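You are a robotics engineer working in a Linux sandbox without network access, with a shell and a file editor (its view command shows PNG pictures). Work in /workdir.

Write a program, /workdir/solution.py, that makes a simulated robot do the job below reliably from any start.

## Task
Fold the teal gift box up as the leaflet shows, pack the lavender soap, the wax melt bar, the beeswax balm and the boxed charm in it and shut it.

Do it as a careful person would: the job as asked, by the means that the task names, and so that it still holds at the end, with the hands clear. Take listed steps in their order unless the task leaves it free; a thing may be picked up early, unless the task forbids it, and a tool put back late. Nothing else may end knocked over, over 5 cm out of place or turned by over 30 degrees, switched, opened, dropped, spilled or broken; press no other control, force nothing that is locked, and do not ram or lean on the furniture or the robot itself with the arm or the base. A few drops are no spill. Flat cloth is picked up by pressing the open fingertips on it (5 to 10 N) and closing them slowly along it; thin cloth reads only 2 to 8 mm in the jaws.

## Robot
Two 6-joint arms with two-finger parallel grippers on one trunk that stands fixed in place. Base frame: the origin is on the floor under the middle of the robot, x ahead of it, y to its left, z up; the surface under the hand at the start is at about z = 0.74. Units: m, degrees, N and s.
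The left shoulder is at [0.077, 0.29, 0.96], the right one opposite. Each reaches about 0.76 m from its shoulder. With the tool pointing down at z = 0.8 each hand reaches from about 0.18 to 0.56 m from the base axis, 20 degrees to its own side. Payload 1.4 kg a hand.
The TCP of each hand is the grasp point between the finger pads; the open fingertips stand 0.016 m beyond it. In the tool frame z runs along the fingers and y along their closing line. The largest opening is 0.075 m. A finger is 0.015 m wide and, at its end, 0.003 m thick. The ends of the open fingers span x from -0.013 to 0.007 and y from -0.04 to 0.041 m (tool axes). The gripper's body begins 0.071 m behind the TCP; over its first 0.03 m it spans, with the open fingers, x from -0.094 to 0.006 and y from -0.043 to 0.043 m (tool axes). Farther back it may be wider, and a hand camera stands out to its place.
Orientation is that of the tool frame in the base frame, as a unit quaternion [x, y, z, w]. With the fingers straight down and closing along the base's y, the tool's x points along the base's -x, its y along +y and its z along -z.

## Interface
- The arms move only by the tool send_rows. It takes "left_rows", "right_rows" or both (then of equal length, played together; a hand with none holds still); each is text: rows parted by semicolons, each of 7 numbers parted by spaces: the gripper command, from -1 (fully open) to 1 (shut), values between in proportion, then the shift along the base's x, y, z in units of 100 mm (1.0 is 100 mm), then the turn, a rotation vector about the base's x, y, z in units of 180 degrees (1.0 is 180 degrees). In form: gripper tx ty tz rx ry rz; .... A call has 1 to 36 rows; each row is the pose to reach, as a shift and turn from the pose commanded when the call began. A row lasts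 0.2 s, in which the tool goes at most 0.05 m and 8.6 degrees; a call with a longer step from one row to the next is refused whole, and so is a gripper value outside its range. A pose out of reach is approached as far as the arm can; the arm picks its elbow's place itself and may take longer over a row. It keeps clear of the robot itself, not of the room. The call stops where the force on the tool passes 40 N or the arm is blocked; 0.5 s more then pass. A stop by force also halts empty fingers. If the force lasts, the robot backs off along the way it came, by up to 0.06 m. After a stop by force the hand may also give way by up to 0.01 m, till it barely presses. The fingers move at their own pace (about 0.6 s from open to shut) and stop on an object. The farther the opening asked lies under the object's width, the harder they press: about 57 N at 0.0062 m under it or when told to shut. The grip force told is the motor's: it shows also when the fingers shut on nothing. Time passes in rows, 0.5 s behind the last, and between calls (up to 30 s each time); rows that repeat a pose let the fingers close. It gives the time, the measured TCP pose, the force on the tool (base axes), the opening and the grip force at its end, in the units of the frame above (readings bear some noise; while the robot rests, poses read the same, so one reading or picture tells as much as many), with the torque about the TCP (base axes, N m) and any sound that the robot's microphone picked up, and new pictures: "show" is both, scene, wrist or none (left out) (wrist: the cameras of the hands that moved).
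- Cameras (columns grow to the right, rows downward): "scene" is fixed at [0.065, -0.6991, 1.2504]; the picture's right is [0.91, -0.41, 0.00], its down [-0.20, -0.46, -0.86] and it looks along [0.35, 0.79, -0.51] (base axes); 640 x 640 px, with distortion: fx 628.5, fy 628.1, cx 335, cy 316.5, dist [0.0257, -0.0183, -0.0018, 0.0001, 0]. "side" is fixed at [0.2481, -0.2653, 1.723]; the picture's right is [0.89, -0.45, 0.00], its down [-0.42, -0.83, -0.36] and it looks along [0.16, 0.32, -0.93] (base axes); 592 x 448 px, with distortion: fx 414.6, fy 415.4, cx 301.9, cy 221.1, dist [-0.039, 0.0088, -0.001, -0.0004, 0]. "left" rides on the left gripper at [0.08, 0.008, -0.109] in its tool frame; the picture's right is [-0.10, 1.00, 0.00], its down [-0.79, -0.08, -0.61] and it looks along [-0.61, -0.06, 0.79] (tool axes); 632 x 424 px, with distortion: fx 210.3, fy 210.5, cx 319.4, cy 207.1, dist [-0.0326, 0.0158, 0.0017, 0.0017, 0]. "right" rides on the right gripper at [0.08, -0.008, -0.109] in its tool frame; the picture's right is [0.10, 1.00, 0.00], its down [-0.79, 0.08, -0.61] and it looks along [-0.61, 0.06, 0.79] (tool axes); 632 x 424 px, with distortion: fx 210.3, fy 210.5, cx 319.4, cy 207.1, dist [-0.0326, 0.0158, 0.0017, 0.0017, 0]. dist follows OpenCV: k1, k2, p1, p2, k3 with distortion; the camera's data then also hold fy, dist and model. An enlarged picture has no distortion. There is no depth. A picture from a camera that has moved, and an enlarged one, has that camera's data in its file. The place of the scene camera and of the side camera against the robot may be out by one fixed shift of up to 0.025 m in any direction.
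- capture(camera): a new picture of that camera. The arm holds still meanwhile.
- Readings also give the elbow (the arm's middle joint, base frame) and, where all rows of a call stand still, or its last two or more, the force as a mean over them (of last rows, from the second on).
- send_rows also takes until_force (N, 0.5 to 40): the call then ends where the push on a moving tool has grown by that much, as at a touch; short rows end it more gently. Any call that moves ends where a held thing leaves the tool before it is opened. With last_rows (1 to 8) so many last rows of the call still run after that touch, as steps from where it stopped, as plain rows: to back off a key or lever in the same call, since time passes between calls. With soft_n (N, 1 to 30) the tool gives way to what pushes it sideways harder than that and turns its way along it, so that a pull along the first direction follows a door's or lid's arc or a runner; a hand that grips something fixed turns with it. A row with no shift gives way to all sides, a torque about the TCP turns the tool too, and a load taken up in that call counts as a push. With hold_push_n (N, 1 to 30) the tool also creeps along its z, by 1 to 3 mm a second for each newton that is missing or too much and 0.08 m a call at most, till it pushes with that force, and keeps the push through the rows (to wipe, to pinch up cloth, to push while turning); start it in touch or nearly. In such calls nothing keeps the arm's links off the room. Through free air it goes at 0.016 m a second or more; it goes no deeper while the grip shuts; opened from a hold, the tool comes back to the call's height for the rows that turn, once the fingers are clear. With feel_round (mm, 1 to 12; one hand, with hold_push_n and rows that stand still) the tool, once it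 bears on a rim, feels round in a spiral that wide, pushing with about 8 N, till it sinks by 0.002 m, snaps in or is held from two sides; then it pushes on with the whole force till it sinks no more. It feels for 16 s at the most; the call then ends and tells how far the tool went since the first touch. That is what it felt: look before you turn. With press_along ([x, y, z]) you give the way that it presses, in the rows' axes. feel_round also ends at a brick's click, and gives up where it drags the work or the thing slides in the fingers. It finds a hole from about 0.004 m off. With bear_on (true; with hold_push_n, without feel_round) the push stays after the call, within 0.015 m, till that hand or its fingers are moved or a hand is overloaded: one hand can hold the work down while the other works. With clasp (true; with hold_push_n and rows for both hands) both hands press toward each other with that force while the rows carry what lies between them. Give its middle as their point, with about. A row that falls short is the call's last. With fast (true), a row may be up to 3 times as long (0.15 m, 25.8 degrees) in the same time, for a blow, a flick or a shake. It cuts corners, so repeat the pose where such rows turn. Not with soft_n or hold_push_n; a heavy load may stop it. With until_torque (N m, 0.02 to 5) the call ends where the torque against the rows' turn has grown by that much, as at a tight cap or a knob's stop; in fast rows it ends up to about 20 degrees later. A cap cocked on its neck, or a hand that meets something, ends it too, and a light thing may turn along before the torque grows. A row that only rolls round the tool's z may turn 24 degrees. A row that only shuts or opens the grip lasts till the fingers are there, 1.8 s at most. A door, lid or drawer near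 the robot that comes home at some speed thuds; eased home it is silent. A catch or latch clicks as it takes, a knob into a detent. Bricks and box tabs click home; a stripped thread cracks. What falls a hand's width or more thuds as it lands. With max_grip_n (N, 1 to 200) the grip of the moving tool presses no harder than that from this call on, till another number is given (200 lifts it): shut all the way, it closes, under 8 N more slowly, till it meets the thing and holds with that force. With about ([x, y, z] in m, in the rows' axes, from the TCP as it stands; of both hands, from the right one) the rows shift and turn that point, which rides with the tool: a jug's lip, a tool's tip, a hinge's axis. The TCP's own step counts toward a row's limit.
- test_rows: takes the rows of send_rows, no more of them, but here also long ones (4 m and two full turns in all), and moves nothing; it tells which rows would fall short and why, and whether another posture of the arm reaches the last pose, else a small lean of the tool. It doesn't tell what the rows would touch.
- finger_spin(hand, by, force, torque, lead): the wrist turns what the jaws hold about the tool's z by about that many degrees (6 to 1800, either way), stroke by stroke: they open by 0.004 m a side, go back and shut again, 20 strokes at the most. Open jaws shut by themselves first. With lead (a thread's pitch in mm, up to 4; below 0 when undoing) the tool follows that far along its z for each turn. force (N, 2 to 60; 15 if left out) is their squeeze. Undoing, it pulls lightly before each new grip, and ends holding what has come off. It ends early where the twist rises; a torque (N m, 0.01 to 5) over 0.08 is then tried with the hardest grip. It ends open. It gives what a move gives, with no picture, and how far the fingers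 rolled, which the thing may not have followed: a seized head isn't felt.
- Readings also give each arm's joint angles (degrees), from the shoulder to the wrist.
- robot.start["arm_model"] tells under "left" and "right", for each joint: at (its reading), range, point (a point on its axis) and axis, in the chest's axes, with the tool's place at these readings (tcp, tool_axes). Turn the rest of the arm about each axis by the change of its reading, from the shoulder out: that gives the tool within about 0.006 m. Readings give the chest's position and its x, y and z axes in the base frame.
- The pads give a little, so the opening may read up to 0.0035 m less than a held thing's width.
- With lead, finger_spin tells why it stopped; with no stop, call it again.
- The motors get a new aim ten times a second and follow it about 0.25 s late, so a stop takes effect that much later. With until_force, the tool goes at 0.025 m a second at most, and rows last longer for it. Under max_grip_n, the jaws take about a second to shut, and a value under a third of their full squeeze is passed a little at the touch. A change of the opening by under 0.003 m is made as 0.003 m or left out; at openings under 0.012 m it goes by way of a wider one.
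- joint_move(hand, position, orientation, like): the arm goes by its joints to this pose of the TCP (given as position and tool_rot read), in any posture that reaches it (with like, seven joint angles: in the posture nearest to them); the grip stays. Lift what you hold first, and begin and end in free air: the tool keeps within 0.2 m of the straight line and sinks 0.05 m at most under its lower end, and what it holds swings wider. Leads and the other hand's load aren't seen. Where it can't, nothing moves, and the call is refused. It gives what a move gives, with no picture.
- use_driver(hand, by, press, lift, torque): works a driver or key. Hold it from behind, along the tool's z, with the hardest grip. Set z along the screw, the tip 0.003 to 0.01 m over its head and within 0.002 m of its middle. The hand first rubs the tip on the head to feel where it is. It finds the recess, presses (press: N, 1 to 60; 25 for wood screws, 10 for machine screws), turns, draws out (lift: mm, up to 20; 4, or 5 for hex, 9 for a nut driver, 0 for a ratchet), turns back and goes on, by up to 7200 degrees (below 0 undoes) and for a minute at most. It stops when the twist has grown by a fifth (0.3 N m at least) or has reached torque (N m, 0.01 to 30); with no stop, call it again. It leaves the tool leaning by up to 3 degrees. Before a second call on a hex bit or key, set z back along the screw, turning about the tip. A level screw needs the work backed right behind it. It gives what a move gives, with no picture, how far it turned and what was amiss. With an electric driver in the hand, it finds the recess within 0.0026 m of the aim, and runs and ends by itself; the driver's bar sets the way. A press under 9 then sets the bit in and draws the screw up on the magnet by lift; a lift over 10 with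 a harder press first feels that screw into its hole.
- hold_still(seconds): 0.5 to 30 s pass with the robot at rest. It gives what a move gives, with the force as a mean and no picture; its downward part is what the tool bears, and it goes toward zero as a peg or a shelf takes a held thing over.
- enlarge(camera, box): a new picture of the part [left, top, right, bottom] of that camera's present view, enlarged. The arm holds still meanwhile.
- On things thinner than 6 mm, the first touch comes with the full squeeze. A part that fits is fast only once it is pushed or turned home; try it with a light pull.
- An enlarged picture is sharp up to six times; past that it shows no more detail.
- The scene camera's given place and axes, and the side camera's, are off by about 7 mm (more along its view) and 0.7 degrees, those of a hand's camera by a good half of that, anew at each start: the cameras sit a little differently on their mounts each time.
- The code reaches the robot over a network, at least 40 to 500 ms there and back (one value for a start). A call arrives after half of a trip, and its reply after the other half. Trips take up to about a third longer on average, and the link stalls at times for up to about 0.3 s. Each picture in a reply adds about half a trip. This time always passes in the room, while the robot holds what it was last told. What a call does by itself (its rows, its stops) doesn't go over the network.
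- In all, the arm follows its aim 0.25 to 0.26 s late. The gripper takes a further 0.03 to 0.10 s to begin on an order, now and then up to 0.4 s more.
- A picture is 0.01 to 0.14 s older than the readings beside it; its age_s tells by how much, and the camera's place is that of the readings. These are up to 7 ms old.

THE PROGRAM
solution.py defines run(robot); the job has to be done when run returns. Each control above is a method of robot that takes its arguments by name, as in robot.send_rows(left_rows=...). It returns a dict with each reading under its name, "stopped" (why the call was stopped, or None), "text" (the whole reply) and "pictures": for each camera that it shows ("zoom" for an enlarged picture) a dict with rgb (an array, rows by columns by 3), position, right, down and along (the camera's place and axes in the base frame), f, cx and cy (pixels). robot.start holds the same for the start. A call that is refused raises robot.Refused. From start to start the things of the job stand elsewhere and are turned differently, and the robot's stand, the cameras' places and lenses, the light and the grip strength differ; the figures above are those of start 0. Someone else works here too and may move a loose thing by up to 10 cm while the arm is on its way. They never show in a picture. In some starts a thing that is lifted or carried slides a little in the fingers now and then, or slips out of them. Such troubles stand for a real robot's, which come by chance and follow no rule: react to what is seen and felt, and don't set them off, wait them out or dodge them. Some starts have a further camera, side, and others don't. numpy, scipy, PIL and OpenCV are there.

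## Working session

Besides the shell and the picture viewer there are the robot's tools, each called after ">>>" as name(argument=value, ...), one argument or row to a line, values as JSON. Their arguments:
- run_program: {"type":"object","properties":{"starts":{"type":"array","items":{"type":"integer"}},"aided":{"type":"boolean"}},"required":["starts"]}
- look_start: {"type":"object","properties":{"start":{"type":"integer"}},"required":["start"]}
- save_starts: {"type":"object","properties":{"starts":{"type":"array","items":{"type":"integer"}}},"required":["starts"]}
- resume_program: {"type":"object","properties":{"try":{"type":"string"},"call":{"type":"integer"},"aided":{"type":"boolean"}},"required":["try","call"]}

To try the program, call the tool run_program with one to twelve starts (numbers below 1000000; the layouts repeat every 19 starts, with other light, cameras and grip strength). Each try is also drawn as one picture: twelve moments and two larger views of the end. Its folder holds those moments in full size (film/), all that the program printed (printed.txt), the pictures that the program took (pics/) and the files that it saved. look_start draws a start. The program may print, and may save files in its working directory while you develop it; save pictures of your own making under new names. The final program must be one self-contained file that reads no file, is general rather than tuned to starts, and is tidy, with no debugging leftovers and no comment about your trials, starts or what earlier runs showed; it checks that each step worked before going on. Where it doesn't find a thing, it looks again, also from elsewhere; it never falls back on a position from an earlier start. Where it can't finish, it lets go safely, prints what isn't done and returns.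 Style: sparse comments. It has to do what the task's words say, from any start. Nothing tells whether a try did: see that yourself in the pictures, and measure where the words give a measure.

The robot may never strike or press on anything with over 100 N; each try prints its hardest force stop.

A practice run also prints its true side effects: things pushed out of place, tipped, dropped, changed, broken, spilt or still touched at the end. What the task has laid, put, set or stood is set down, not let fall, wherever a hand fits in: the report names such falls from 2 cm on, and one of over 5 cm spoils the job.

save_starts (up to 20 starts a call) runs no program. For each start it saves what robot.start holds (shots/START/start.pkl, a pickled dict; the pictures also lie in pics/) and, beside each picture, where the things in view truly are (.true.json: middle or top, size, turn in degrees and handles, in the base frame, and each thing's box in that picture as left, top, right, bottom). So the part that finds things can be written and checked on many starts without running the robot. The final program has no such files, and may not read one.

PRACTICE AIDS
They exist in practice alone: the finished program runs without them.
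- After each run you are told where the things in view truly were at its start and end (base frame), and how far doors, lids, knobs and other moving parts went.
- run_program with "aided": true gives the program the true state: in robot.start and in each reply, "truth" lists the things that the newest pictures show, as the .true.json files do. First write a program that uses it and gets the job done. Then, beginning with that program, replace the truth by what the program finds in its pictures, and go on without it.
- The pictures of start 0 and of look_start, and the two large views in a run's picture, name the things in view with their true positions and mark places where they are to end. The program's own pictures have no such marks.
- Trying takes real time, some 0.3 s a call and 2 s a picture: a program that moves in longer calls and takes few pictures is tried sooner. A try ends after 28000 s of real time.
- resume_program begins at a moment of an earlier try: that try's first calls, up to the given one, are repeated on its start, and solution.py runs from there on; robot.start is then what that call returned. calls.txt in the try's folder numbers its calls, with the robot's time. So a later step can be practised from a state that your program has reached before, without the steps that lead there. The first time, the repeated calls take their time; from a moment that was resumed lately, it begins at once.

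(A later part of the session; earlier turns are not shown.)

```bash
cd /workdir/dev; cat p7_fold.py
```

```text
Plan = namedtuple('Plan', 'score hand stroke balls ordered', defaults=(None, None, None, None))
SET = 0.56


def level(v):
    return unit(v * [1, 1, 0])


def ramp(x, xs, ys):
    return float(np.interp(x, xs, ys))


def rated(rig, hand, stroke, obstacles):
    """Scores a stroke by its nearness to joint limits and obstacles; 1 is comfortable."""
    arm, aims = rig.arms[hand], stroke.keys()
    joints = rig.joints(hand, aims)
    if joints is None:
        return Plan(-9)
    # The robot keeps its commands, not just its arms, clear of itself; a push is commanded well past the touch.
    orders = [arm.pushing(q, aim.force) for q, aim in zip(joints, aims)]
    balls = np.array([body(arm, q, aim.opening) for q, aim in zip(joints, aims)])
    ordered = np.array([body(arm, q, aim.opening, True) for q, aim in zip(orders, aims)])
    solid = np.vstack(balls[:, :-2 * len(FINGER)])
    room = min(off_trunk(np.vstack(balls)), off_trunk(np.vstack(ordered)), off_table(solid), apart(solid, obstacles))
    room = min([room] + [apart(balls[k], obstacles) + 0.006 for k in getattr(stroke, 'UNTOUCHED', ())])
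    score = min(1, min(map(arm.margin, joints)) / 12, 0.3 + min(map(arm.margin, orders)) / 8, 0.4 + room / 0.025)
    return Plan(score - stroke.cost, hand, stroke, balls, ordered)


def best(plans, what):
    plan = max(plans, key=lambda plan: plan.score, default=Plan(-9))
    if plan.score < -0.3:
        raise Trouble(f'no hand can {what}')
    return plan


class Pin:
    """Shut fingers that hold the card down."""

    def __init__(self, spot, R, weight, cost):
        self.spot, self.R, self.weight, self.cost = spot, R, weight, cost

    def aim(self, height, weight=0.0):
        return tip_at(self.spot + Z * height, self.R, force=-weight * Z)

    def keys(self):
        return [self.aim(0.06), self.aim(0, self.weight)]


def plan_pin(rig, work, spots, weight, box):
    hand, plans = other(work.hand), []
    standing = rig.obstacles(box)
    standing = standing[standing[:, 2] + standing[:, 3] > TABLE + 0.01]
    for rank, spot in enumerate(spots):
        reach = (spot - rig.arms[hand].points[0]) * [1, 1, 0]
        away, force = level(spot - work.balls[1, -1, :3]), bearable(rig.arms[hand], spot, weight)
        for yaw, lean, pitch in itertools.product((0, -45, 45, -90, 90), (10, 20, 30), (-10, 0, 10, 20)):
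            R = attitude(heading(reach) + yaw, lean * away - pitch * unit(reach))
            pin = Pin(spot, R, force, 0.05 * rank + abs(yaw) / 1000 + (1 + R[2, 2]) * 1.5)
            plan = rated(rig, hand, pin, standing)
            if plan.score > -0.3:
                ordered = apart(plan.ordered[1], np.vstack(work.ordered))
                room = min(ordered / 0.025, apart(plan.balls[1], np.vstack(work.balls)) / 0.03,
                           0.5 + apart(np.vstack(plan.balls), standing) / 0.015)
                plans.append(plan._replace(score=min(plan.score, room - pin.cost)))
    return best(plans, 'hold the card down')


def make_way(rig, plan):
    hand = other(plan.hand)
    arm = rig.arms[hand]
    if apart(body(arm, arm.q, arm.opening), np.vstack([*plan.balls, *plan.ordered])) < 0.025:
        rig.travel(hand, rest_aim(hand))


def go_over(rig, hand, aim):
    """Takes a hand to a place to look from."""
    balls = [body(rig.arms[hand], q, aim.opening) for q in rig.joints(hand, [aim]) or ()]
    make_way(rig, Plan(0, hand, None, balls, balls))
    rig.travel(hand, aim, hold=2)


def recheck(rig, hand, unsure=None, needed=True):
    """Looks at the box, which must still be about where the plans have it."""
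    before = rig.box.pose
    rig.disturb(0.005)
    (rig.look if needed else rig.glance)(hand, unsure)
    moved = gap(before, rig.box.pose)
    if np.linalg.norm(moved[:3]) + 0.1 * abs(moved[5]) > 0.035:
        raise Trouble('the box has moved')
    return rig.box.pose @ invert(before)


def press(rig, plan):
    pin = plan.stroke
    make_way(rig, plan)
    rig.travel(plan.hand, pin.aim(0.06), hold=2)
    pin.spot = carry(recheck(rig, plan.hand, needed=False), pin.spot)
    rig.move({plan.hand: [pin.aim(0.008)]})
    rig.move({plan.hand: [pin.aim(0), pin.aim(0, pin.weight)]}, step=0.008)


def let_up(rig, plan):
    rig.move({plan.hand: [plan.stroke.aim(0), plan.stroke.aim(0.06)]}, step=0.02)


class Fold:
    """A stroke across a crease that lies on the table; finger is the one on the outside."""
    ALONG = 0, -0.02, 0.02

    def __init__(self, box, name, top, along, finger, pitch):
        panel = PANELS[name]
        self.recipe = name, top, along, finger, pitch
        self.out, self.axis = box.way(panel.out), box.way(panel.axis)
        self.crease = carry(box.pose, panel.crease) + along * self.axis
        self.length = panel.length
        self.top, self.finger, self.pitch = top, finger, pitch
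        self.cost = abs(along) * 3 + abs(pitch - 8) / 300

    def attitude(self, lean):
        z = -turn(self.axis * np.radians(-lean)) @ Z
        y = self.finger * np.cross(self.axis, z)
        return np.stack([np.cross(y, z), y, z], 1) @ ry(-self.pitch)

    def radial(self, angle):
        return turn(self.axis * np.radians(angle)) @ self.out

    def way(self, angle):
        return self.radial(angle + 90)


def plan_fold(rig, kind, name, top, hands=SIDES):
    obstacles = rig.obstacles()
    return best([rated(rig, hand, kind(rig.box, name, top, along, finger, pitch), obstacles)
                 for hand in hands for finger in (-1, 1) for along in kind.ALONG
                 for pitch in (-5, 8, 15, 22, 29, 35)], 'fold the ' + name)


def bearable(arm, spot, weight):
    """The push, up to this weight, that the arm's shoulder can give at that spot."""
    return min(weight, 10 / np.linalg.norm((spot - arm.points[0])[:2]))


class Pry(Fold):
    """The inner finger pins the card, the outer one grips the cut edge, and the hand rolls the panel off the table."""
    INSIDE = 0.013

    def aim(self, roll, slack=0.01, up=0.0, weight=0.0, inward=0.0):
        point = self.crease - self.INSIDE * self.out + (CARD / 2 + up) * Z
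        return tip_at(point, self.attitude(2.7 - roll), self.length + self.INSIDE + slack, -self.finger,
                      -weight * Z - inward * self.out)

    def rolled(self, roll, weight):
        return self.aim(roll, -0.003, 0, weight, weight * ramp(roll, [0, 20], [0.22, 0.26]))._replace(opening=0.0)

    def keys(self):
        return [self.aim(0, up=0.05), self.aim(0, weight=25), self.rolled(self.top, 25), self.aim(self.top / 2, up=0.05)]


def lift_edge(rig, hand, pry):
    arm = rig.arms[hand]
    weight = bearable(arm, pry.crease, 28)
    rig.move({hand: [pry.aim(0, up=0.008)]})
    rig.settle(hand)
    rig.move({hand: [pry.aim(0), pry.aim(0, weight=weight), pry.aim(0, 0.003, weight=weight)]}, step=0.005)
    try:
        rig.grip(hand, 0.0, weight / 2)
        rig.move({hand: [pry.rolled(0, weight)]})
        rig.grip(hand, 0.0, 0.85 * weight)
        for rolls in np.array_split(np.arange(2, pry.top + 1, 2), 2):
            rig.move({hand: [pry.rolled(roll, weight) for roll in rolls]})
            rig.say('  rolled', arm.opening)
            if arm.opening < pry.length - 0.006:
                return False
        rig.call('hold_still', seconds=2)
        rig.move({hand: [pry.rolled(pry.top / 2, weight)]})
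        return True
    finally:
        arm.width = max(arm.opening, pry.length) + 0.012
        rig.rise(hand, 0.05)


class Flip(Fold):
    """The outer finger hooks under a lifted edge and turns the panel over its crease."""
    OPENING = 0.03
    DEPTH = 0.008

    @property
    def radius(self):
        return self.length - self.DEPTH

    def place(self, out, up, force=(0, 0, 0), lean=15):
        point = self.crease + self.out * out + Z * (up - CARD / 2)
        return tip_at(point, self.attitude(lean), self.OPENING, self.finger, force)

    def aim(self, angle, force=0.0, back=0.0):
        lean = ramp(angle, [25, 60], [18, 30])
        point = self.length * self.radial(angle) - self.DEPTH * self.radial(max(angle, 90 - lean))
        push = self.way(angle) - ramp(angle, [10, 30, 60], [1.2, 0.7, 0.15]) * self.radial(angle)
        push *= force * ramp(angle, [15, 30, 50, 75], [1, 1.35, 1.35, 1])
        return self.place(point @ self.out + back, max(point[2] + CARD / 2, 0.001), push, lean)

    def keys(self):
        return [self.place(self.length + 0.01, 0.06), self.aim(10, back=0.012), self.aim(40, 7), self.aim(90, 6),
                self.aim(self.top, 8), self.place(0.035, 0.07, lean=30)]


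def sweep(rig, hand, stroke, start, force, most):
    """Leads a fold on in short steps, pushing harder where the fingertip trails; gives the angle reached."""
    goal = angle = start
    for _ in range(14):
        last, goal = goal, min(max(angle + 22, goal), stroke.top)
        rig.move({hand: [stroke.aim(a, force) for a in np.linspace(last, goal, 4)[1:]]}, step=0.02)
        trail, way = tip_of(stroke.aim(goal), stroke.finger) - rig.tip(hand, stroke.finger), stroke.way(goal)
        lag = trail @ way
        rig.say('  sweep', round(goal), round(force, 1), np.round([lag, trail @ np.cross(way, stroke.axis)], 4) * 1000)
        if np.linalg.norm(trail - max(lag, 0) * way) > 0.022:
            return None
        angle = goal - np.degrees(lag / stroke.radius)
        if goal == stroke.top and lag < 0.0015:
            break
        force = float(np.clip(force + 0.7 * lag / rig.arms[hand].give(way), 0, most))
    return angle


def turn_over(rig, hand, flip, angle, seconds):
    """Hooks the finger under the lifted edge, overfolds the panel and lets it spring back."""
    rig.move({hand: [flip.aim(angle, back=0.012), flip.aim(angle), flip.aim(angle + 2, 3)]}, step=0.008)
    if sweep(rig, hand, flip, angle + 2, 5, 12) is None:
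        rig.rise(hand, 0.05)
        return
    rig.call('hold_still', seconds=seconds)
    rig.move({hand: [flip.aim(flip.top - 20, 2)] + [flip.aim(a) for a in np.arange(flip.top - 40, 55, -20)]
              + [flip.place(0.035, 0.045, lean=30), flip.place(0.035, 0.07, lean=30)]}, step=0.02, hold=2)


def astride(frames, name, place, finger, lean):
    """The tool pose with a standing panel between the fingertips, leaning in the panel's plane."""
    y = finger * frames[name][:3, 2]
    z = turn(np.radians(np.cross(Z, lean))) @ -Z
    z = unit(z - y * (z @ y))
    return frame(carry(frames[name], place) - 0.016 * z, np.stack([np.cross(y, z), y, z], 1))


def toward_shoulder(rig, hand, point):
    return level(rig.arms[hand].points[0] - point)


class Roll(Fold):
    """The inner finger leads the front up, over the ears and down inside, while the outer one backs the wall."""
    ALONG = 0,
    SPAN = 0.046

    def place(self, inward, up, lean, opening=0.0, force=(0, 0, 0)):
        point = self.crease - inward * self.out + (up - CARD / 2) * Z
        return tip_at(point, self.attitude(lean), opening, -self.finger, force)

    def lead(self, angle):
        """Leads the inner wall, which bends before the rest as it rises, to this angle from the table."""
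        wall = ramp(angle, [0, 15, 100, 115], [0, 3, 85, 89])
        point = 0.047 * self.radial(wall) + ramp(angle, [10, 70], [0.039, 0.034]) * self.radial(angle)
        push = ramp(angle, [95, 130], [3, 7]) * self.way(angle + ramp(angle, [110, 150], [0, 15]))
        return self.place(-point @ self.out, point[2] + 0.001, ramp(angle, [55, 115], [40, 22]),
                          ramp(angle, [70, 150], [0, self.SPAN]), push)

    def plunge(self, up, weight):
        return self.place(0.035, up, ramp(up, [0.015, 0.04], [0, 18]), self.SPAN,
                          weight * (0.3 * self.out - Z))

    def clamp(self, opening, up=0.008, lean=0, weight=0):
        return tip_at(self.crease - 0.0035 * self.out + up * Z, self.attitude(lean), opening, force=-weight * Z)

    def keys(self):
        return [self.place(-0.11, 0.06, 20), self.place(-0.11, 0, 40), *map(self.lead, (10, 60, 110, 150, 180)),
                self.plunge(0.04, 10), self.clamp(0, lean=-15, weight=6), self.clamp(0.03, 0.07)]


def roll_over(rig, hand, roll):
    """Leads the front up, over the ears and down, and tells whether the fingers got astride the double wall."""
    rig.move({hand: [roll.place(-0.11, 0.001, 40), roll.place(-0.09, 0.001, 40)]}, step=0.008)
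    rig.move({hand: [roll.lead(angle) for angle in range(10, 181, 10)]}, step=0.008)
    for weight in (5, 10, 16):
        rig.move({hand: [roll.plunge(0.04, weight + 3), roll.plunge(0.025, weight)]}, step=0.005)
        rig.say('plunge', weight, carry(invert(rig.box.pose), rig.tip(hand, -roll.finger)) * 1000)
        if rig.tip(hand, -roll.finger)[2] < TABLE + 0.028:
            rig.move({hand: [roll.plunge(0.014, 1), roll.clamp(0.02)]}, step=0.005)
            return True
    return False


def click_home(rig, hand, roll):
    """Squeezes the double wall and rolls the hand inward, which draws the tabs down into their slots."""
    rig.clicks = 0
    for squeeze, lean in ((45, -12), (55, -16)):
        rig.grip(hand, 0.0, squeeze)
        rig.say('squeezed', rig.arms[hand].opening)
        rig.move({hand: [roll.clamp(0, lean=lean * share, weight=6) for share in (0.25, 0.5, 0.75, 1)]}, hold=3)
        rig.move({hand: [roll.clamp(0.025)]})
        if rig.clicks >= 2:
            break
    rig.move({hand: [roll.clamp(0.03, 0.07)]}, hold=2)
    return rig.clicks >= 2


class Tuck:
    """Shut fingertips swing an ear inward round its upright crease, pushing low down at first."""
    UNTOUCHED = 1,

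    def __init__(self, box, name, top, skew, pitch):
        panel = PANELS[name]
        self.recipe = name, top, skew, pitch
        self.flat, self.out = box.way(panel.out), box.way(PANELS[panel.parent].out)
        self.axis = np.cross(self.out, self.flat)
        self.crease = carry(box.pose, panel.crease * [1, 1, 0]) + 0.001 * self.out
        self.top, self.finger, self.radius, self.start = top, 0, 0.036, box.angles[name] - 26
        self.yaw = heading(turn(self.axis * np.radians(skew)) @ self.flat)
        self.leans = [self.lean(angle, slack, pitch) for angle, slack in ((15, -0.2), (top, 0.4))]
        self.cost = sum(np.linalg.norm(lean) for lean in self.leans) / 150

    def way(self, angle):
        return turn(self.axis * np.radians(angle + 90)) @ self.flat

    def lean(self, angle, slack, pitch):
        """The least lean at which the tip, not the finger's flank, meets the ear."""
        way = self.way(angle)
        for more in range(0, 60, 4):
            lean = pitch - more * way
            flanks = np.array([(x, y, -1) for x in (0, -0.8) for y in (-0.2, 0.2)]) @ attitude(self.yaw, lean).T
            if (flanks @ way / flanks[:, 2]).max() < slack:
                break
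        return lean

    def aim(self, angle, force=0.0, up=0.0):
        s = ramp(angle, [25, self.top - 10], [0, 1])
        point = self.crease + self.way(angle - 90) * ramp(angle, [20, 70], [0.044, 0.036])
        return tip_at(point + Z * (up + ramp(angle, [25, 75], [0.013, 0.028])),
                      attitude(self.yaw, (1 - s) * self.leans[0] + s * self.leans[1]), force=force * self.way(angle))

    def keys(self):
        return [self.aim(self.start, up=0.05), self.aim(self.start), self.aim(40, 2.5), self.aim(80, 2.5),
                self.aim(self.top + 15, 3), self.aim(40, up=0.045)]


def plan_tuck(rig, box, name, top, hands=SIDES):
    obstacles, spot = rig.obstacles(box), carry(box.pose, PANELS[name].crease)
    return best([rated(rig, hand, Tuck(box, name, top, skew, pitch * toward_shoulder(rig, hand, spot)), obstacles)
                 for hand in hands for skew in range(-120, 50, 15) for pitch in (-10, 0, 12, 24)],
                'fold the ' + name)


def swing_in(rig, hand, tuck, seconds):
    rig.move({hand: tuck.keys()[:2]})
    rig.move({hand: [tuck.aim(a, ramp(a - tuck.start, [18, 48], [0, 2.5])) for a in np.linspace(tuck.start, 80, 9)]},
             step=0.012)
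    sweep(rig, hand, tuck, 80, 2, 6)
    rig.call('hold_still', seconds=seconds)
    rig.move({hand: [tuck.aim(a) for a in np.linspace(tuck.top, 40, 5)[1:]] + [tuck.aim(40, up=0.045)]}, step=0.02, hold=2)


class Haul:
    """A standing side wall serves as the handle by which the box slides over the table."""
    OPENING = 0.03

    def __init__(self, boxes, name, along, finger, lean):
        panel = PANELS[name]
        self.place = panel.crease + along * X + 0.02 * panel.out
        self.boxes, self.name, self.finger, self.lean = boxes, name, finger, lean
        self.cost = np.linalg.norm(lean) / 150 + abs(along - 0.025) * 2

    def aim(self, box, opening=0.0, up=0.0, weight=0.0):
        pose = astride(box.frames(), self.name, self.place, self.finger, self.lean)
        return tool_at(frame(up * Z) @ pose, opening, -weight * Z)

    def keys(self):
        return [self.aim(self.boxes[0], self.OPENING, 0.05)] + [self.aim(box) for box in self.boxes[::2]] \
            + [self.aim(self.boxes[-1], self.OPENING, 0.05)]


def slide_path(box, pose, share):
    """Places of the box on its way to the pose, kept from swinging out beyond either end."""
    swing = wrap(heading(pose[:3, 0]) - heading(box.pose[:3, 0]))
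    limit = max(box.balls()[:, 0].max(), Box(pose, box.angles).balls()[:, 0].max())
    boxes = []
    for s in np.linspace(0, share, 2 * int(abs(swing * share) / 25) + 3):
        here = frame(box.pose[:3, 3] + s * (pose[:3, 3] - box.pose[:3, 3]), rz(s * swing) @ box.pose[:3, :3])
        here[0, 3] -= max(0, Box(here, box.angles).balls()[:, 0].max() - limit)
        boxes.append(Box(here, box.angles))
    return boxes


def plan_haul(rig, box, pose, hands=SIDES):
    walls = [f'{side} side' for side in SIDES if box.angles[f'{side} side'] > 55]
    plans = []
    for share in (1, 0.7, 0.4):
        boxes = slide_path(box, pose, share)
        for hand, name, along, finger, lean in itertools.product(hands, walls, (0.025, -0.01), (-1, 1), (0, 15, 30)):
            haul = Haul(boxes, name, along, finger, lean * toward_shoulder(rig, hand, box.pose[:3, 3]))
            haul.cost += (1 - share) * 0.4 + 0.3 * (share < 1)
            plans.append(rated(rig, hand, haul, np.empty((0, 4))))
    return best(plans, 'move the box')


def take_wall(rig, hand, haul, squeeze=25):
    rig.travel(hand, haul.aim(rig.box, haul.OPENING, 0.05), hold=2)
    recheck(rig, hand)
    rig.move({hand: [haul.aim(rig.box, haul.OPENING, 0.05), haul.aim(rig.box, haul.OPENING)]}, step=0.02)
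    rig.grip(hand, 0.0, squeeze)
    rig.say('  grip', rig.arms[hand].opening)


def leave_wall(rig, hand, haul):
    rig.grip(hand, haul.OPENING)
    rig.move({hand: [haul.aim(rig.box, haul.OPENING, 0.05)]}, step=0.02, hold=2)
    rig.disturb(0.01)


def drag(rig, hand, haul):
    rig.travel(other(hand), rest_aim(other(hand)))
    take_wall(rig, hand, haul)
    rig.move({hand: [haul.aim(box) for box in haul.boxes[1:]]}, step=0.02, hold=2)
    rig.box = haul.boxes[-1]
    leave_wall(rig, hand, haul)
    rig.look(hand)


class Swing(Fold):
    """The inner finger leads the back wall up and the lid over; in the end the outer one backs the wall."""
    ALONG = 0,
    AJAR = 160

    def lead(self, angle, force=0.0, back=0.0, brace=0.0):
        """The angle is the lid's, from the table."""
        radius = ramp(angle, [115, 142, 156, self.AJAR, 180], [0.125, 0.06, 0.06, 0.069, 0.066])
        point = self.crease + 0.045 * self.radial(ramp(angle, [0, 100, 110], [0, 88, 90])) + radius * self.radial(angle)
        return tip_at(point - (back + 0.002) * self.way(angle), self.attitude(ramp(angle, [60, 120], [40, 25])),
                      ramp(angle, [115, 140], [0, OPEN]), -self.finger, force * self.way(angle) - brace * self.out)

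    def before(self, angle):
        aim = self.lead(angle, back=0.012)
        return aim._replace(pose=frame(0.04 * self.out) @ aim.pose)

    def keys(self):
        return [self.before(12)] + [self.lead(angle, 2) for angle in np.linspace(12, self.top, 6)]


class Nudge(Fold):
    """Shut fingertips, coming from the front, bend the flap of the nearly shut lid in over the front wall."""
    ALONG = 0,

    def __init__(self, box, *recipe):
        super().__init__(box, *recipe)
        self.box = box

    def guard(self, inward, up, weight=0.0):
        """Fingertips astride the wall's outer corner."""
        return tip_at(self.crease - inward * self.out + (up - CARD / 2) * Z, self.attitude(35), 0.01, -self.finger,
                      -weight * (Z + 0.15 * self.out))

    def flush(self, up, weight=0.0):
        """One fingertip over the wall and one over the lid, so that the lid is pressed no further than level."""
        return tip_at(self.crease - 0.004 * self.out + (0.0465 + up) * Z, self.attitude(0), 0.015, self.finger,
                      -weight * Z)

    def aim(self, bend, lid=Swing.AJAR, force=0.0, back=0.0):
        flap = self.box.bent({'back wall': 90, 'lid': lid - 90, 'lid flap': bend}).frames()['lid flap']
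        point = carry(flap, PANELS['lid flap'].crease + [0.027, 0, -0.004])
        return tip_at(point + back * self.out, self.attitude(30), force=force * flap[:3, 2])

    def keys(self):
        return [self.aim(55, back=0.035), self.aim(55), self.aim(self.top, force=4), self.flush(0, 8)]


def tuck_flap(rig, front, nudge, back, swing):
    """The hands press toward each other until the span between them shows the flap bent past the wall."""
    span = (tip_of(nudge.aim(nudge.top)) - swing.crease) @ nudge.out + 0.002
    for bend, force in ((55, 0), (70, 1.5), (85, 3), (100, 4.5)):
        rig.move({front: [nudge.aim(bend, force=force)], back: [swing.lead(swing.AJAR, 2, brace=force)]}, step=0.008)
    for _ in range(6):
        rig.move({front: [nudge.aim(nudge.top, force=force)], back: [swing.lead(swing.AJAR, 2, brace=force)]},
                 step=0.005, hold=2)
        short = (rig.tip(front) - rig.tip(back, swing.finger)) @ nudge.out - span
        rig.say('  nudged', force, short * 1000)
        if short < 0.0005:
            break
        force += min(2, 250 * short + 0.3)
    rig.move({front: [nudge.aim(nudge.top, 167, force)], back: [swing.lead(167, 3.5, brace=force)]}, step=0.005, hold=2)
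    rig.note('tucked')
    rig.move({front: [nudge.aim(100, 167), nudge.aim(90, 165, back=0.02)], back: [swing.lead(168, 2.5, brace=1)] * 2},
             step=0.005)
```

```bash
cd /workdir/dev; cat p8_items.py
```

```text
# Colours are logs of red and blue over green, less those of the table.
WHITE = -0.11, 0.27


def hues(view):
    """The picture's colours, with the card made to look like the table."""
    rgb = cv2.GaussianBlur(view.rgb, (0, 0), 0.6)
    ratios = np.log((rgb[..., ::2] + 12) / (rgb[..., 1:2] + 12))
    wood = (ratios[..., 0] > 0.03) & (ratios[..., 1] < -0.12)
    if wood.mean() < 0.02:
        return np.zeros_like(ratios)
    plain = cv2.erode(np.float32(view.teal < 0.07), np.ones((3, 3)))
    return (ratios - np.median(ratios[wood], 0)) * plain[..., None]


class Item:
    """A block or tin with a white label; its frame is at the middle of its underside, x along its length."""

    def __init__(self, size, corner, label, colour, slot):
        self.size, self.corner, self.label = MM * np.array(size), MM * corner, MM * np.array(label)
        self.colour, self.slot = np.array(colour), slot
        self.core = self.size[:2] / 2 - self.corner
        self.round = 2 * corner == size[0]

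    def offsets(self, points):
        """For each point, its distance beyond the outline and the way out."""
        out = points - np.clip(points, -self.core, self.core)
        return np.linalg.norm(out, axis=1, keepdims=True) - self.corner, unit(out)

    def outline(self):
        bearings = np.radians(np.arange(5, 360, 10))
        far = np.c_[np.cos(bearings), np.sin(bearings)] * self.size[:2] * 0.72
        beyond, out = self.offsets(far)
        return far - beyond * out, out

    def seen(self, view, colours, poses, points, out):
        """The colours at points of the top; those beyond a side that faces the camera are taken on the ground."""
        eyes = np.einsum('nji,nj->ni', poses[:, :3, :3], view.pose[:3, 3] - poses[:, :3, 3])
        heights = self.size[2] * (((eyes[:, None, :2] - points) * out).sum(2) <= 0)
        local = np.dstack([np.broadcast_to(points, (len(poses), *points.shape)), heights])
        return view.sample(colours, view.project(local @ poses[:, :3, :3].transpose(0, 2, 1) + poses[:, None, :3, 3]))

    def likeness(self, view, colours, poses, pitch):
        """The correlation of the picture with the item's pattern, at each pose."""
        spans = [np.arange(pitch / 2, half + 0.011, pitch) for half in self.size[:2] / 2]
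        points = np.array(list(itertools.product(*(np.r_[-span, span] for span in spans))))
        beyond, out = self.offsets(points)
        on_label = (np.abs(points) < self.label / 2).all(1, keepdims=True)
        expected = np.where(on_label, WHITE, self.colour) * (beyond < 0)
        seen = self.seen(view, colours, poses, points, out * (beyond > 0))
        expected, seen = expected - expected.mean(0), seen - seen.mean(1, keepdims=True)
        power = (expected ** 2).sum()
        return (seen * expected).sum((1, 2)) / np.sqrt(power * np.maximum((seen ** 2).sum((1, 2)), 0.25 * power))

    def proof(self, view, colours, pose):
        """The likeness, provided that the border differs from the label in the right way."""
        points, out = self.outline()
        score = self.likeness(view, colours, pose[None], 0.002)[0]
        image = np.log(view.rgb[..., 0] + 12) if self.round else colours
        border, label = (self.seen(view, image, pose[None], ring, 0 * out)[0] for ring in (points - 0.0025 * out, points / 2))
        if self.round:
            paler = np.percentile(label, 70) - np.percentile(border, 30)
            return (score - 0.12) * (paler > 0.17 or score > 0.86)
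        tint, wanted = border.mean(0) - label.mean(0), self.colour - WHITE
        return score * (abs(heading(tint) - heading(wanted)) < 18 and tint @ wanted > 0.3 * wanted @ wanted)

    def refined(self, view, colours, pose):
        for step in (3, 3, 2, 2, 1, 1, 0.5):
            moves = np.array([frame(MM * step * np.array([x, y, 0]), rz(2.5 * step * angle)) for x in (-1, 0, 1)
                              for y in (-1, 0, 1) for angle in ([0] if self.round else (-1, 0, 1))])
            pose = pose @ moves[self.likeness(view, colours, pose @ moves, 0.002).argmax()]
        return pose

    def seek(self, view, centre, span):
        """The proof and the pose of the best match within span of the centre, in that frame's plane."""
        colours, steps = hues(view), np.arange(-span, span + MM, 0.007)
        spots = np.array([(x, y, self.size[2]) for x in steps for y in steps])
        tops = carry(centre, spots)
        pale = view.sample(colours, view.project(tops).reshape(len(steps), -1, 2))[..., 1].ravel() > 0.08
        spots = spots[pale & (np.abs(tops[:, 0] - 0.47) < 0.32) & view.shows(tops)] * [1, 1, 0]
        if not len(spots):
            return 0.0, centre
        poses = np.array([centre @ np.array([frame(spot, rz(angle)) for spot in spots])
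                          for angle in ([0] if self.round else range(-80, 90, 20))])
        scores = np.array([self.likeness(view, colours, row, 0.005) for row in poses])
        found = []
        while not found or len(found) < 6 and scores.max() > 0.4:
            turned, k = np.unravel_index(scores.argmax(), scores.shape)
            scores[:, np.linalg.norm(spots - spots[k], axis=1) < 0.025] = -1
            pose = self.refined(view, colours, poses[turned, k])
            found.append((self.proof(view, colours, pose), pose))
        return max(found, key=lambda match: match[0])


ITEMS = {'lavender soap': Item((64, 44, 18), 4, (41, 38), (0.14, 0.57), (27, -36)),
         'wax melt bar': Item((70, 36, 17), 2, (53, 30), (0.38, -0.46), (-30, 34)),
         'boxed charm': Item((54, 36, 16), 2, (46, 30), (0.3, 0.36), (-30, -42)),
         'beeswax balm': Item((47, 47, 18), 23.5, (33, 30), WHITE, (27, 38))}
VANTAGES = [(x, y, pitch) for y in (0.27, 0.08, 0.42) for x, pitch in ((0.31, -8), (0.43, 12), (0.52, 28))]


def in_box(rig, name):
    outline = np.pad(ITEMS[name].outline()[0], ((0, 0), (0, 1)))
    x, y, _ = carry(invert(rig.box.pose) @ rig.things[name], outline).T
    return x.min() > -0.061 and x.max() < 0.074 and np.abs(y).max() < 0.08


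def sight(rig, name, view, centre, span):
    proof, pose = ITEMS[name].seek(view, centre, span)
    rig.say('  sight', name, round(proof, 2), pose)
    if proof > 0.6:
        on_base = PANELS['base'].covers(carry(invert(rig.box.pose), pose[None, :3, 3]))[0]
        rig.things[name] = frame([*pose[:2, 3], TABLE + CARD * on_base], pose[:3, :3])
    return proof > 0.6


def over_box(rig):
    return tool_at(frame(rig.box.at(-10, 0, 150) + 0.03 * X, DOWN @ ry(15)))


def search(rig, names, first=()):
    """Looks over the table from one place after another until it has seen these items."""
    missing = set(names)
    places = [(hand, tool_at(frame([x, y * SIGN[hand], 0.96], DOWN @ ry(-pitch))))
              for x, y, pitch in VANTAGES for hand in SIDES]
    for hand, aim in [*first, *places]:
        if missing and rig.joints(hand, [aim]):
            go_over(rig, hand, aim)
            view = rig.view(hand)
            missing = {name for name in missing if not sight(rig, name, view, frame([0.45, 0, TABLE]), 0.58)}
    if missing:
        raise Trouble(f'the {min(missing)} is not seen')


class Carry:
    """Takes an item by its long sides from the start to the goal."""
    UNTOUCHED = 1,

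    def __init__(self, item, start, goal, pitch, cost):
        R = DOWN @ ry(-pitch)
        self.hold = frame([-R[0] @ [-0.002, 0, 0.008], 0, 0.0045 - R[2] @ fingertip(R, 0, 0)], R)
        self.width, self.start, self.goal, self.cost = item.size[1], start, goal, cost + abs(pitch - 12) / 120
        self.lift = 0.065 if max(start[2, 3], goal[2, 3]) > TABLE + MM else 0.04

    def aim(self, place, up=0.0, slack=None):
        return tool_at(frame(up * Z) @ place @ self.hold, 0.0 if slack is None else self.width + slack)

    def slack(self, place):
        return 0.01 if place[2, 3] > TABLE + MM else 0.027

    def keys(self):
        return [self.aim(place, up, self.slack(place)) for place in (self.start, self.goal) for up in (0.065, 0)]

    def holds(self, arm):
        return abs(arm.opening - self.width) < 0.005

    def set_down(self, rig, hand, place):
        rig.move({hand: [self.aim(place, self.lift), self.aim(place, 0.022)]}, step=0.015)
        rig.settle(hand)
        rig.move({hand: [self.aim(place, 0.0005)]}, step=0.008, hold=2)
        rig.grip(hand, self.width + self.slack(place))
        rig.move({hand: [self.aim(place, 0.065, self.slack(place))]}, step=0.02, hold=2)

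    def play(self, rig, hand, name):
        arm, slack = rig.arms[hand], self.slack(self.start)
        rig.move({hand: [self.aim(self.start, up, slack) for up in (0.065, 0.024)]}, step=0.02)
        rig.settle(hand)
        rig.move({hand: [self.aim(self.start, 0, slack)]}, step=0.012, hold=1)
        rig.grip(hand, 0.0, 12)
        rig.say('  gripped', name, arm.opening)
        if not self.holds(arm):
            raise Trouble(f'the {name} is not in the fingers')
        try:
            rig.move({hand: [self.aim(self.start, self.lift)]}, step=0.02)
            rig.travel(hand, self.aim(self.goal, self.lift), hold=2)
            self.trim(rig, hand, ITEMS[name])
        except Trouble:
            if self.holds(arm):
                rig.travel(hand, self.aim(self.start, self.lift))
                self.set_down(rig, hand, self.start)
            raise
        self.set_down(rig, hand, self.goal)

    def trim(self, rig, hand, item):
        """Allows for where the item sits in the fingers and, over the box, for where that is."""
        view, arm = rig.view(hand), rig.arms[hand]
        if self.goal[2, 3] > TABLE + MM:
            before = rig.box.pose
            rig.disturb(0.003)
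            rig.glance(hand, view=view)
            self.goal = rig.box.pose @ invert(before) @ self.goal
            view.pose = arm.pose() @ arm.mount
        proof, place = item.seek(view, arm.pose() @ invert(self.hold), 0.014)
        rig.say('  held', round(proof, 2), gap(arm.pose() @ invert(self.hold), place) * [1000, 1000, 1000, 57, 57, 57])
        if proof > 0.5:
            self.hold = invert(place) @ arm.pose()


class Draw:
    """Shut fingertips, pressed on an item that is too far off to grasp, slide it over the table."""

    def __init__(self, item, start, goal, R, cost):
        self.height, self.start, self.goal, self.R, self.cost = item.size[2], start, goal, R, cost

    def aim(self, place, up=0.0, weight=0.0):
        return tip_at(place[:3, 3] + (self.height + up) * Z, self.R, force=-weight * Z)

    def keys(self):
        return [self.aim(self.start, 0.05), self.aim(self.start), self.aim(self.goal), self.aim(self.goal, 0.05)]

    def play(self, rig, hand, name):
        rig.move({hand: [self.aim(self.start, 0.01)]}, step=0.02)
        rig.settle(hand)
        rig.move({hand: [self.aim(self.start, 0, 4), self.aim(self.goal, 0, 4), self.aim(self.goal)]}, step=0.01)
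        rig.move({hand: [self.aim(self.goal, 0.05)]}, hold=2)


def clearance(rig, name, point, boxes):
    """How far a point is from these places of the box, and from the other items."""
    card = np.vstack([box.balls()[:, :2] for box in boxes])
    covered = any(np.isfinite(card_depth(box.frames(), point + Z, point[None])) for box in boxes)
    others = [np.linalg.norm(pose[:2, 3] - point[:2]) - 0.025 for thing, pose in rig.things.items() if thing != name]
    return 0.0 if covered else min([np.linalg.norm(card - point[:2], axis=1).min(), *others])


def plan_carry(rig, name, goals, pitches):
    """The goals are pairs of a place and its cost."""
    item, obstacles = ITEMS[name], rig.obstacles(without=name)
    starts = [rig.things[name] @ frame(R=rz(angle)) for angle in range(0, 360, 20 if item.round else 180)]
    return max((rated(rig, hand, Carry(item, start, goal, pitch, cost + abs(gap(start, goal)[5]) / 10), obstacles)
                for hand in SIDES for start in starts for goal, cost in goals for pitch in pitches),
               key=lambda plan: plan.score)


def plan_draw(rig, name):
    start, plans = rig.things[name], []
    shoulders = [arm.points[0][:2] for arm in rig.arms.values()]
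    for bearing, length in itertools.product(range(0, 360, 20), (0.07, 0.14)):
        goal = frame(rz(bearing) @ X * length) @ start
        room = min(clearance(rig, name, point, [rig.box]) for point in np.linspace(start[:3, 3], goal[:3, 3], 5)[1:])
        awkward = min(abs(np.linalg.norm(goal[:2, 3] - shoulder) - 0.38) for shoulder in shoulders)
        if room > 0.04 and goal[0, 3] > min(0.3, start[0, 3]):
            for hand, roll, pitch in itertools.product(SIDES, (-90, 90), (0, 30, 45, 55, 62)):
                back = toward_shoulder(rig, hand, start[:3, 3])
                draw = Draw(ITEMS[name], start, goal, attitude(heading(-back) + roll, pitch * back), awkward + pitch / 400)
                plans.append(rated(rig, hand, draw, rig.obstacles(without=name)))
    return best(plans, 'reach the ' + name)


def plan_shift(rig, name, boxes, packing):
    """The best way to get an item into the box, or else clear of these places of the box, or else nearer."""
    if packing:
        along = rig.box.way(Y)
        slot = frame(rig.box.at(*ITEMS[name].slot, CARD / MM), rz(wrap(heading(along), 180)))
        plan = plan_carry(rig, name, [(slot, 0)], (12, 20))
        if plan.score > 0.1:
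            return plan
    goals = []
    for sign in SIGN.values():
        spots = [np.array([x, sign * y, TABLE]) for x in (0.33, 0.38, 0.43, 0.48) for y in (0.33, 0.38, 0.43, 0.48, 0.52)]
        costs = [ramp(clearance(rig, name, spot, boxes), [0.05, 0.09, 0.12], [3, 0.15, 0]) + abs(spot[1]) / 2 - 0.2
                 for spot in spots]
        goals += [(frame(spots[k]), costs[k]) for k in np.argsort(costs)[:2]]
    plan = plan_carry(rig, name, goals, (-20, -10, 0, 12, 22, 32, 42))
    return plan if plan.score > -0.3 else plan_draw(rig, name)


def shift_item(rig, name, boxes, packing):
    """Makes one move with the item, unless a last look from just above shows it somewhere else."""
    plan, before = plan_shift(rig, name, boxes, packing), rig.things[name]
    hand, stroke = plan.hand, plan.stroke
    rig.say('shift', name, hand, type(stroke).__name__, round(plan.score, 2), stroke.goal[:3, 3])
    make_way(rig, plan)
    rig.travel(hand, stroke.keys()[0], hold=2)
    if sight(rig, name, rig.view(hand), before, 0.12):
        moved = gap(before, rig.things[name])
        if np.linalg.norm(moved[:2]) > 0.02 or abs(moved[5]) > 0.25:
            return
        stroke.start = rig.things[name] @ invert(before) @ stroke.start
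        stroke.play(rig, hand, name)
        if sight(rig, name, rig.view(hand), stroke.goal, 0.12):
            return
    search(rig, [name], [(hand, over_box(rig))] * packing)
```

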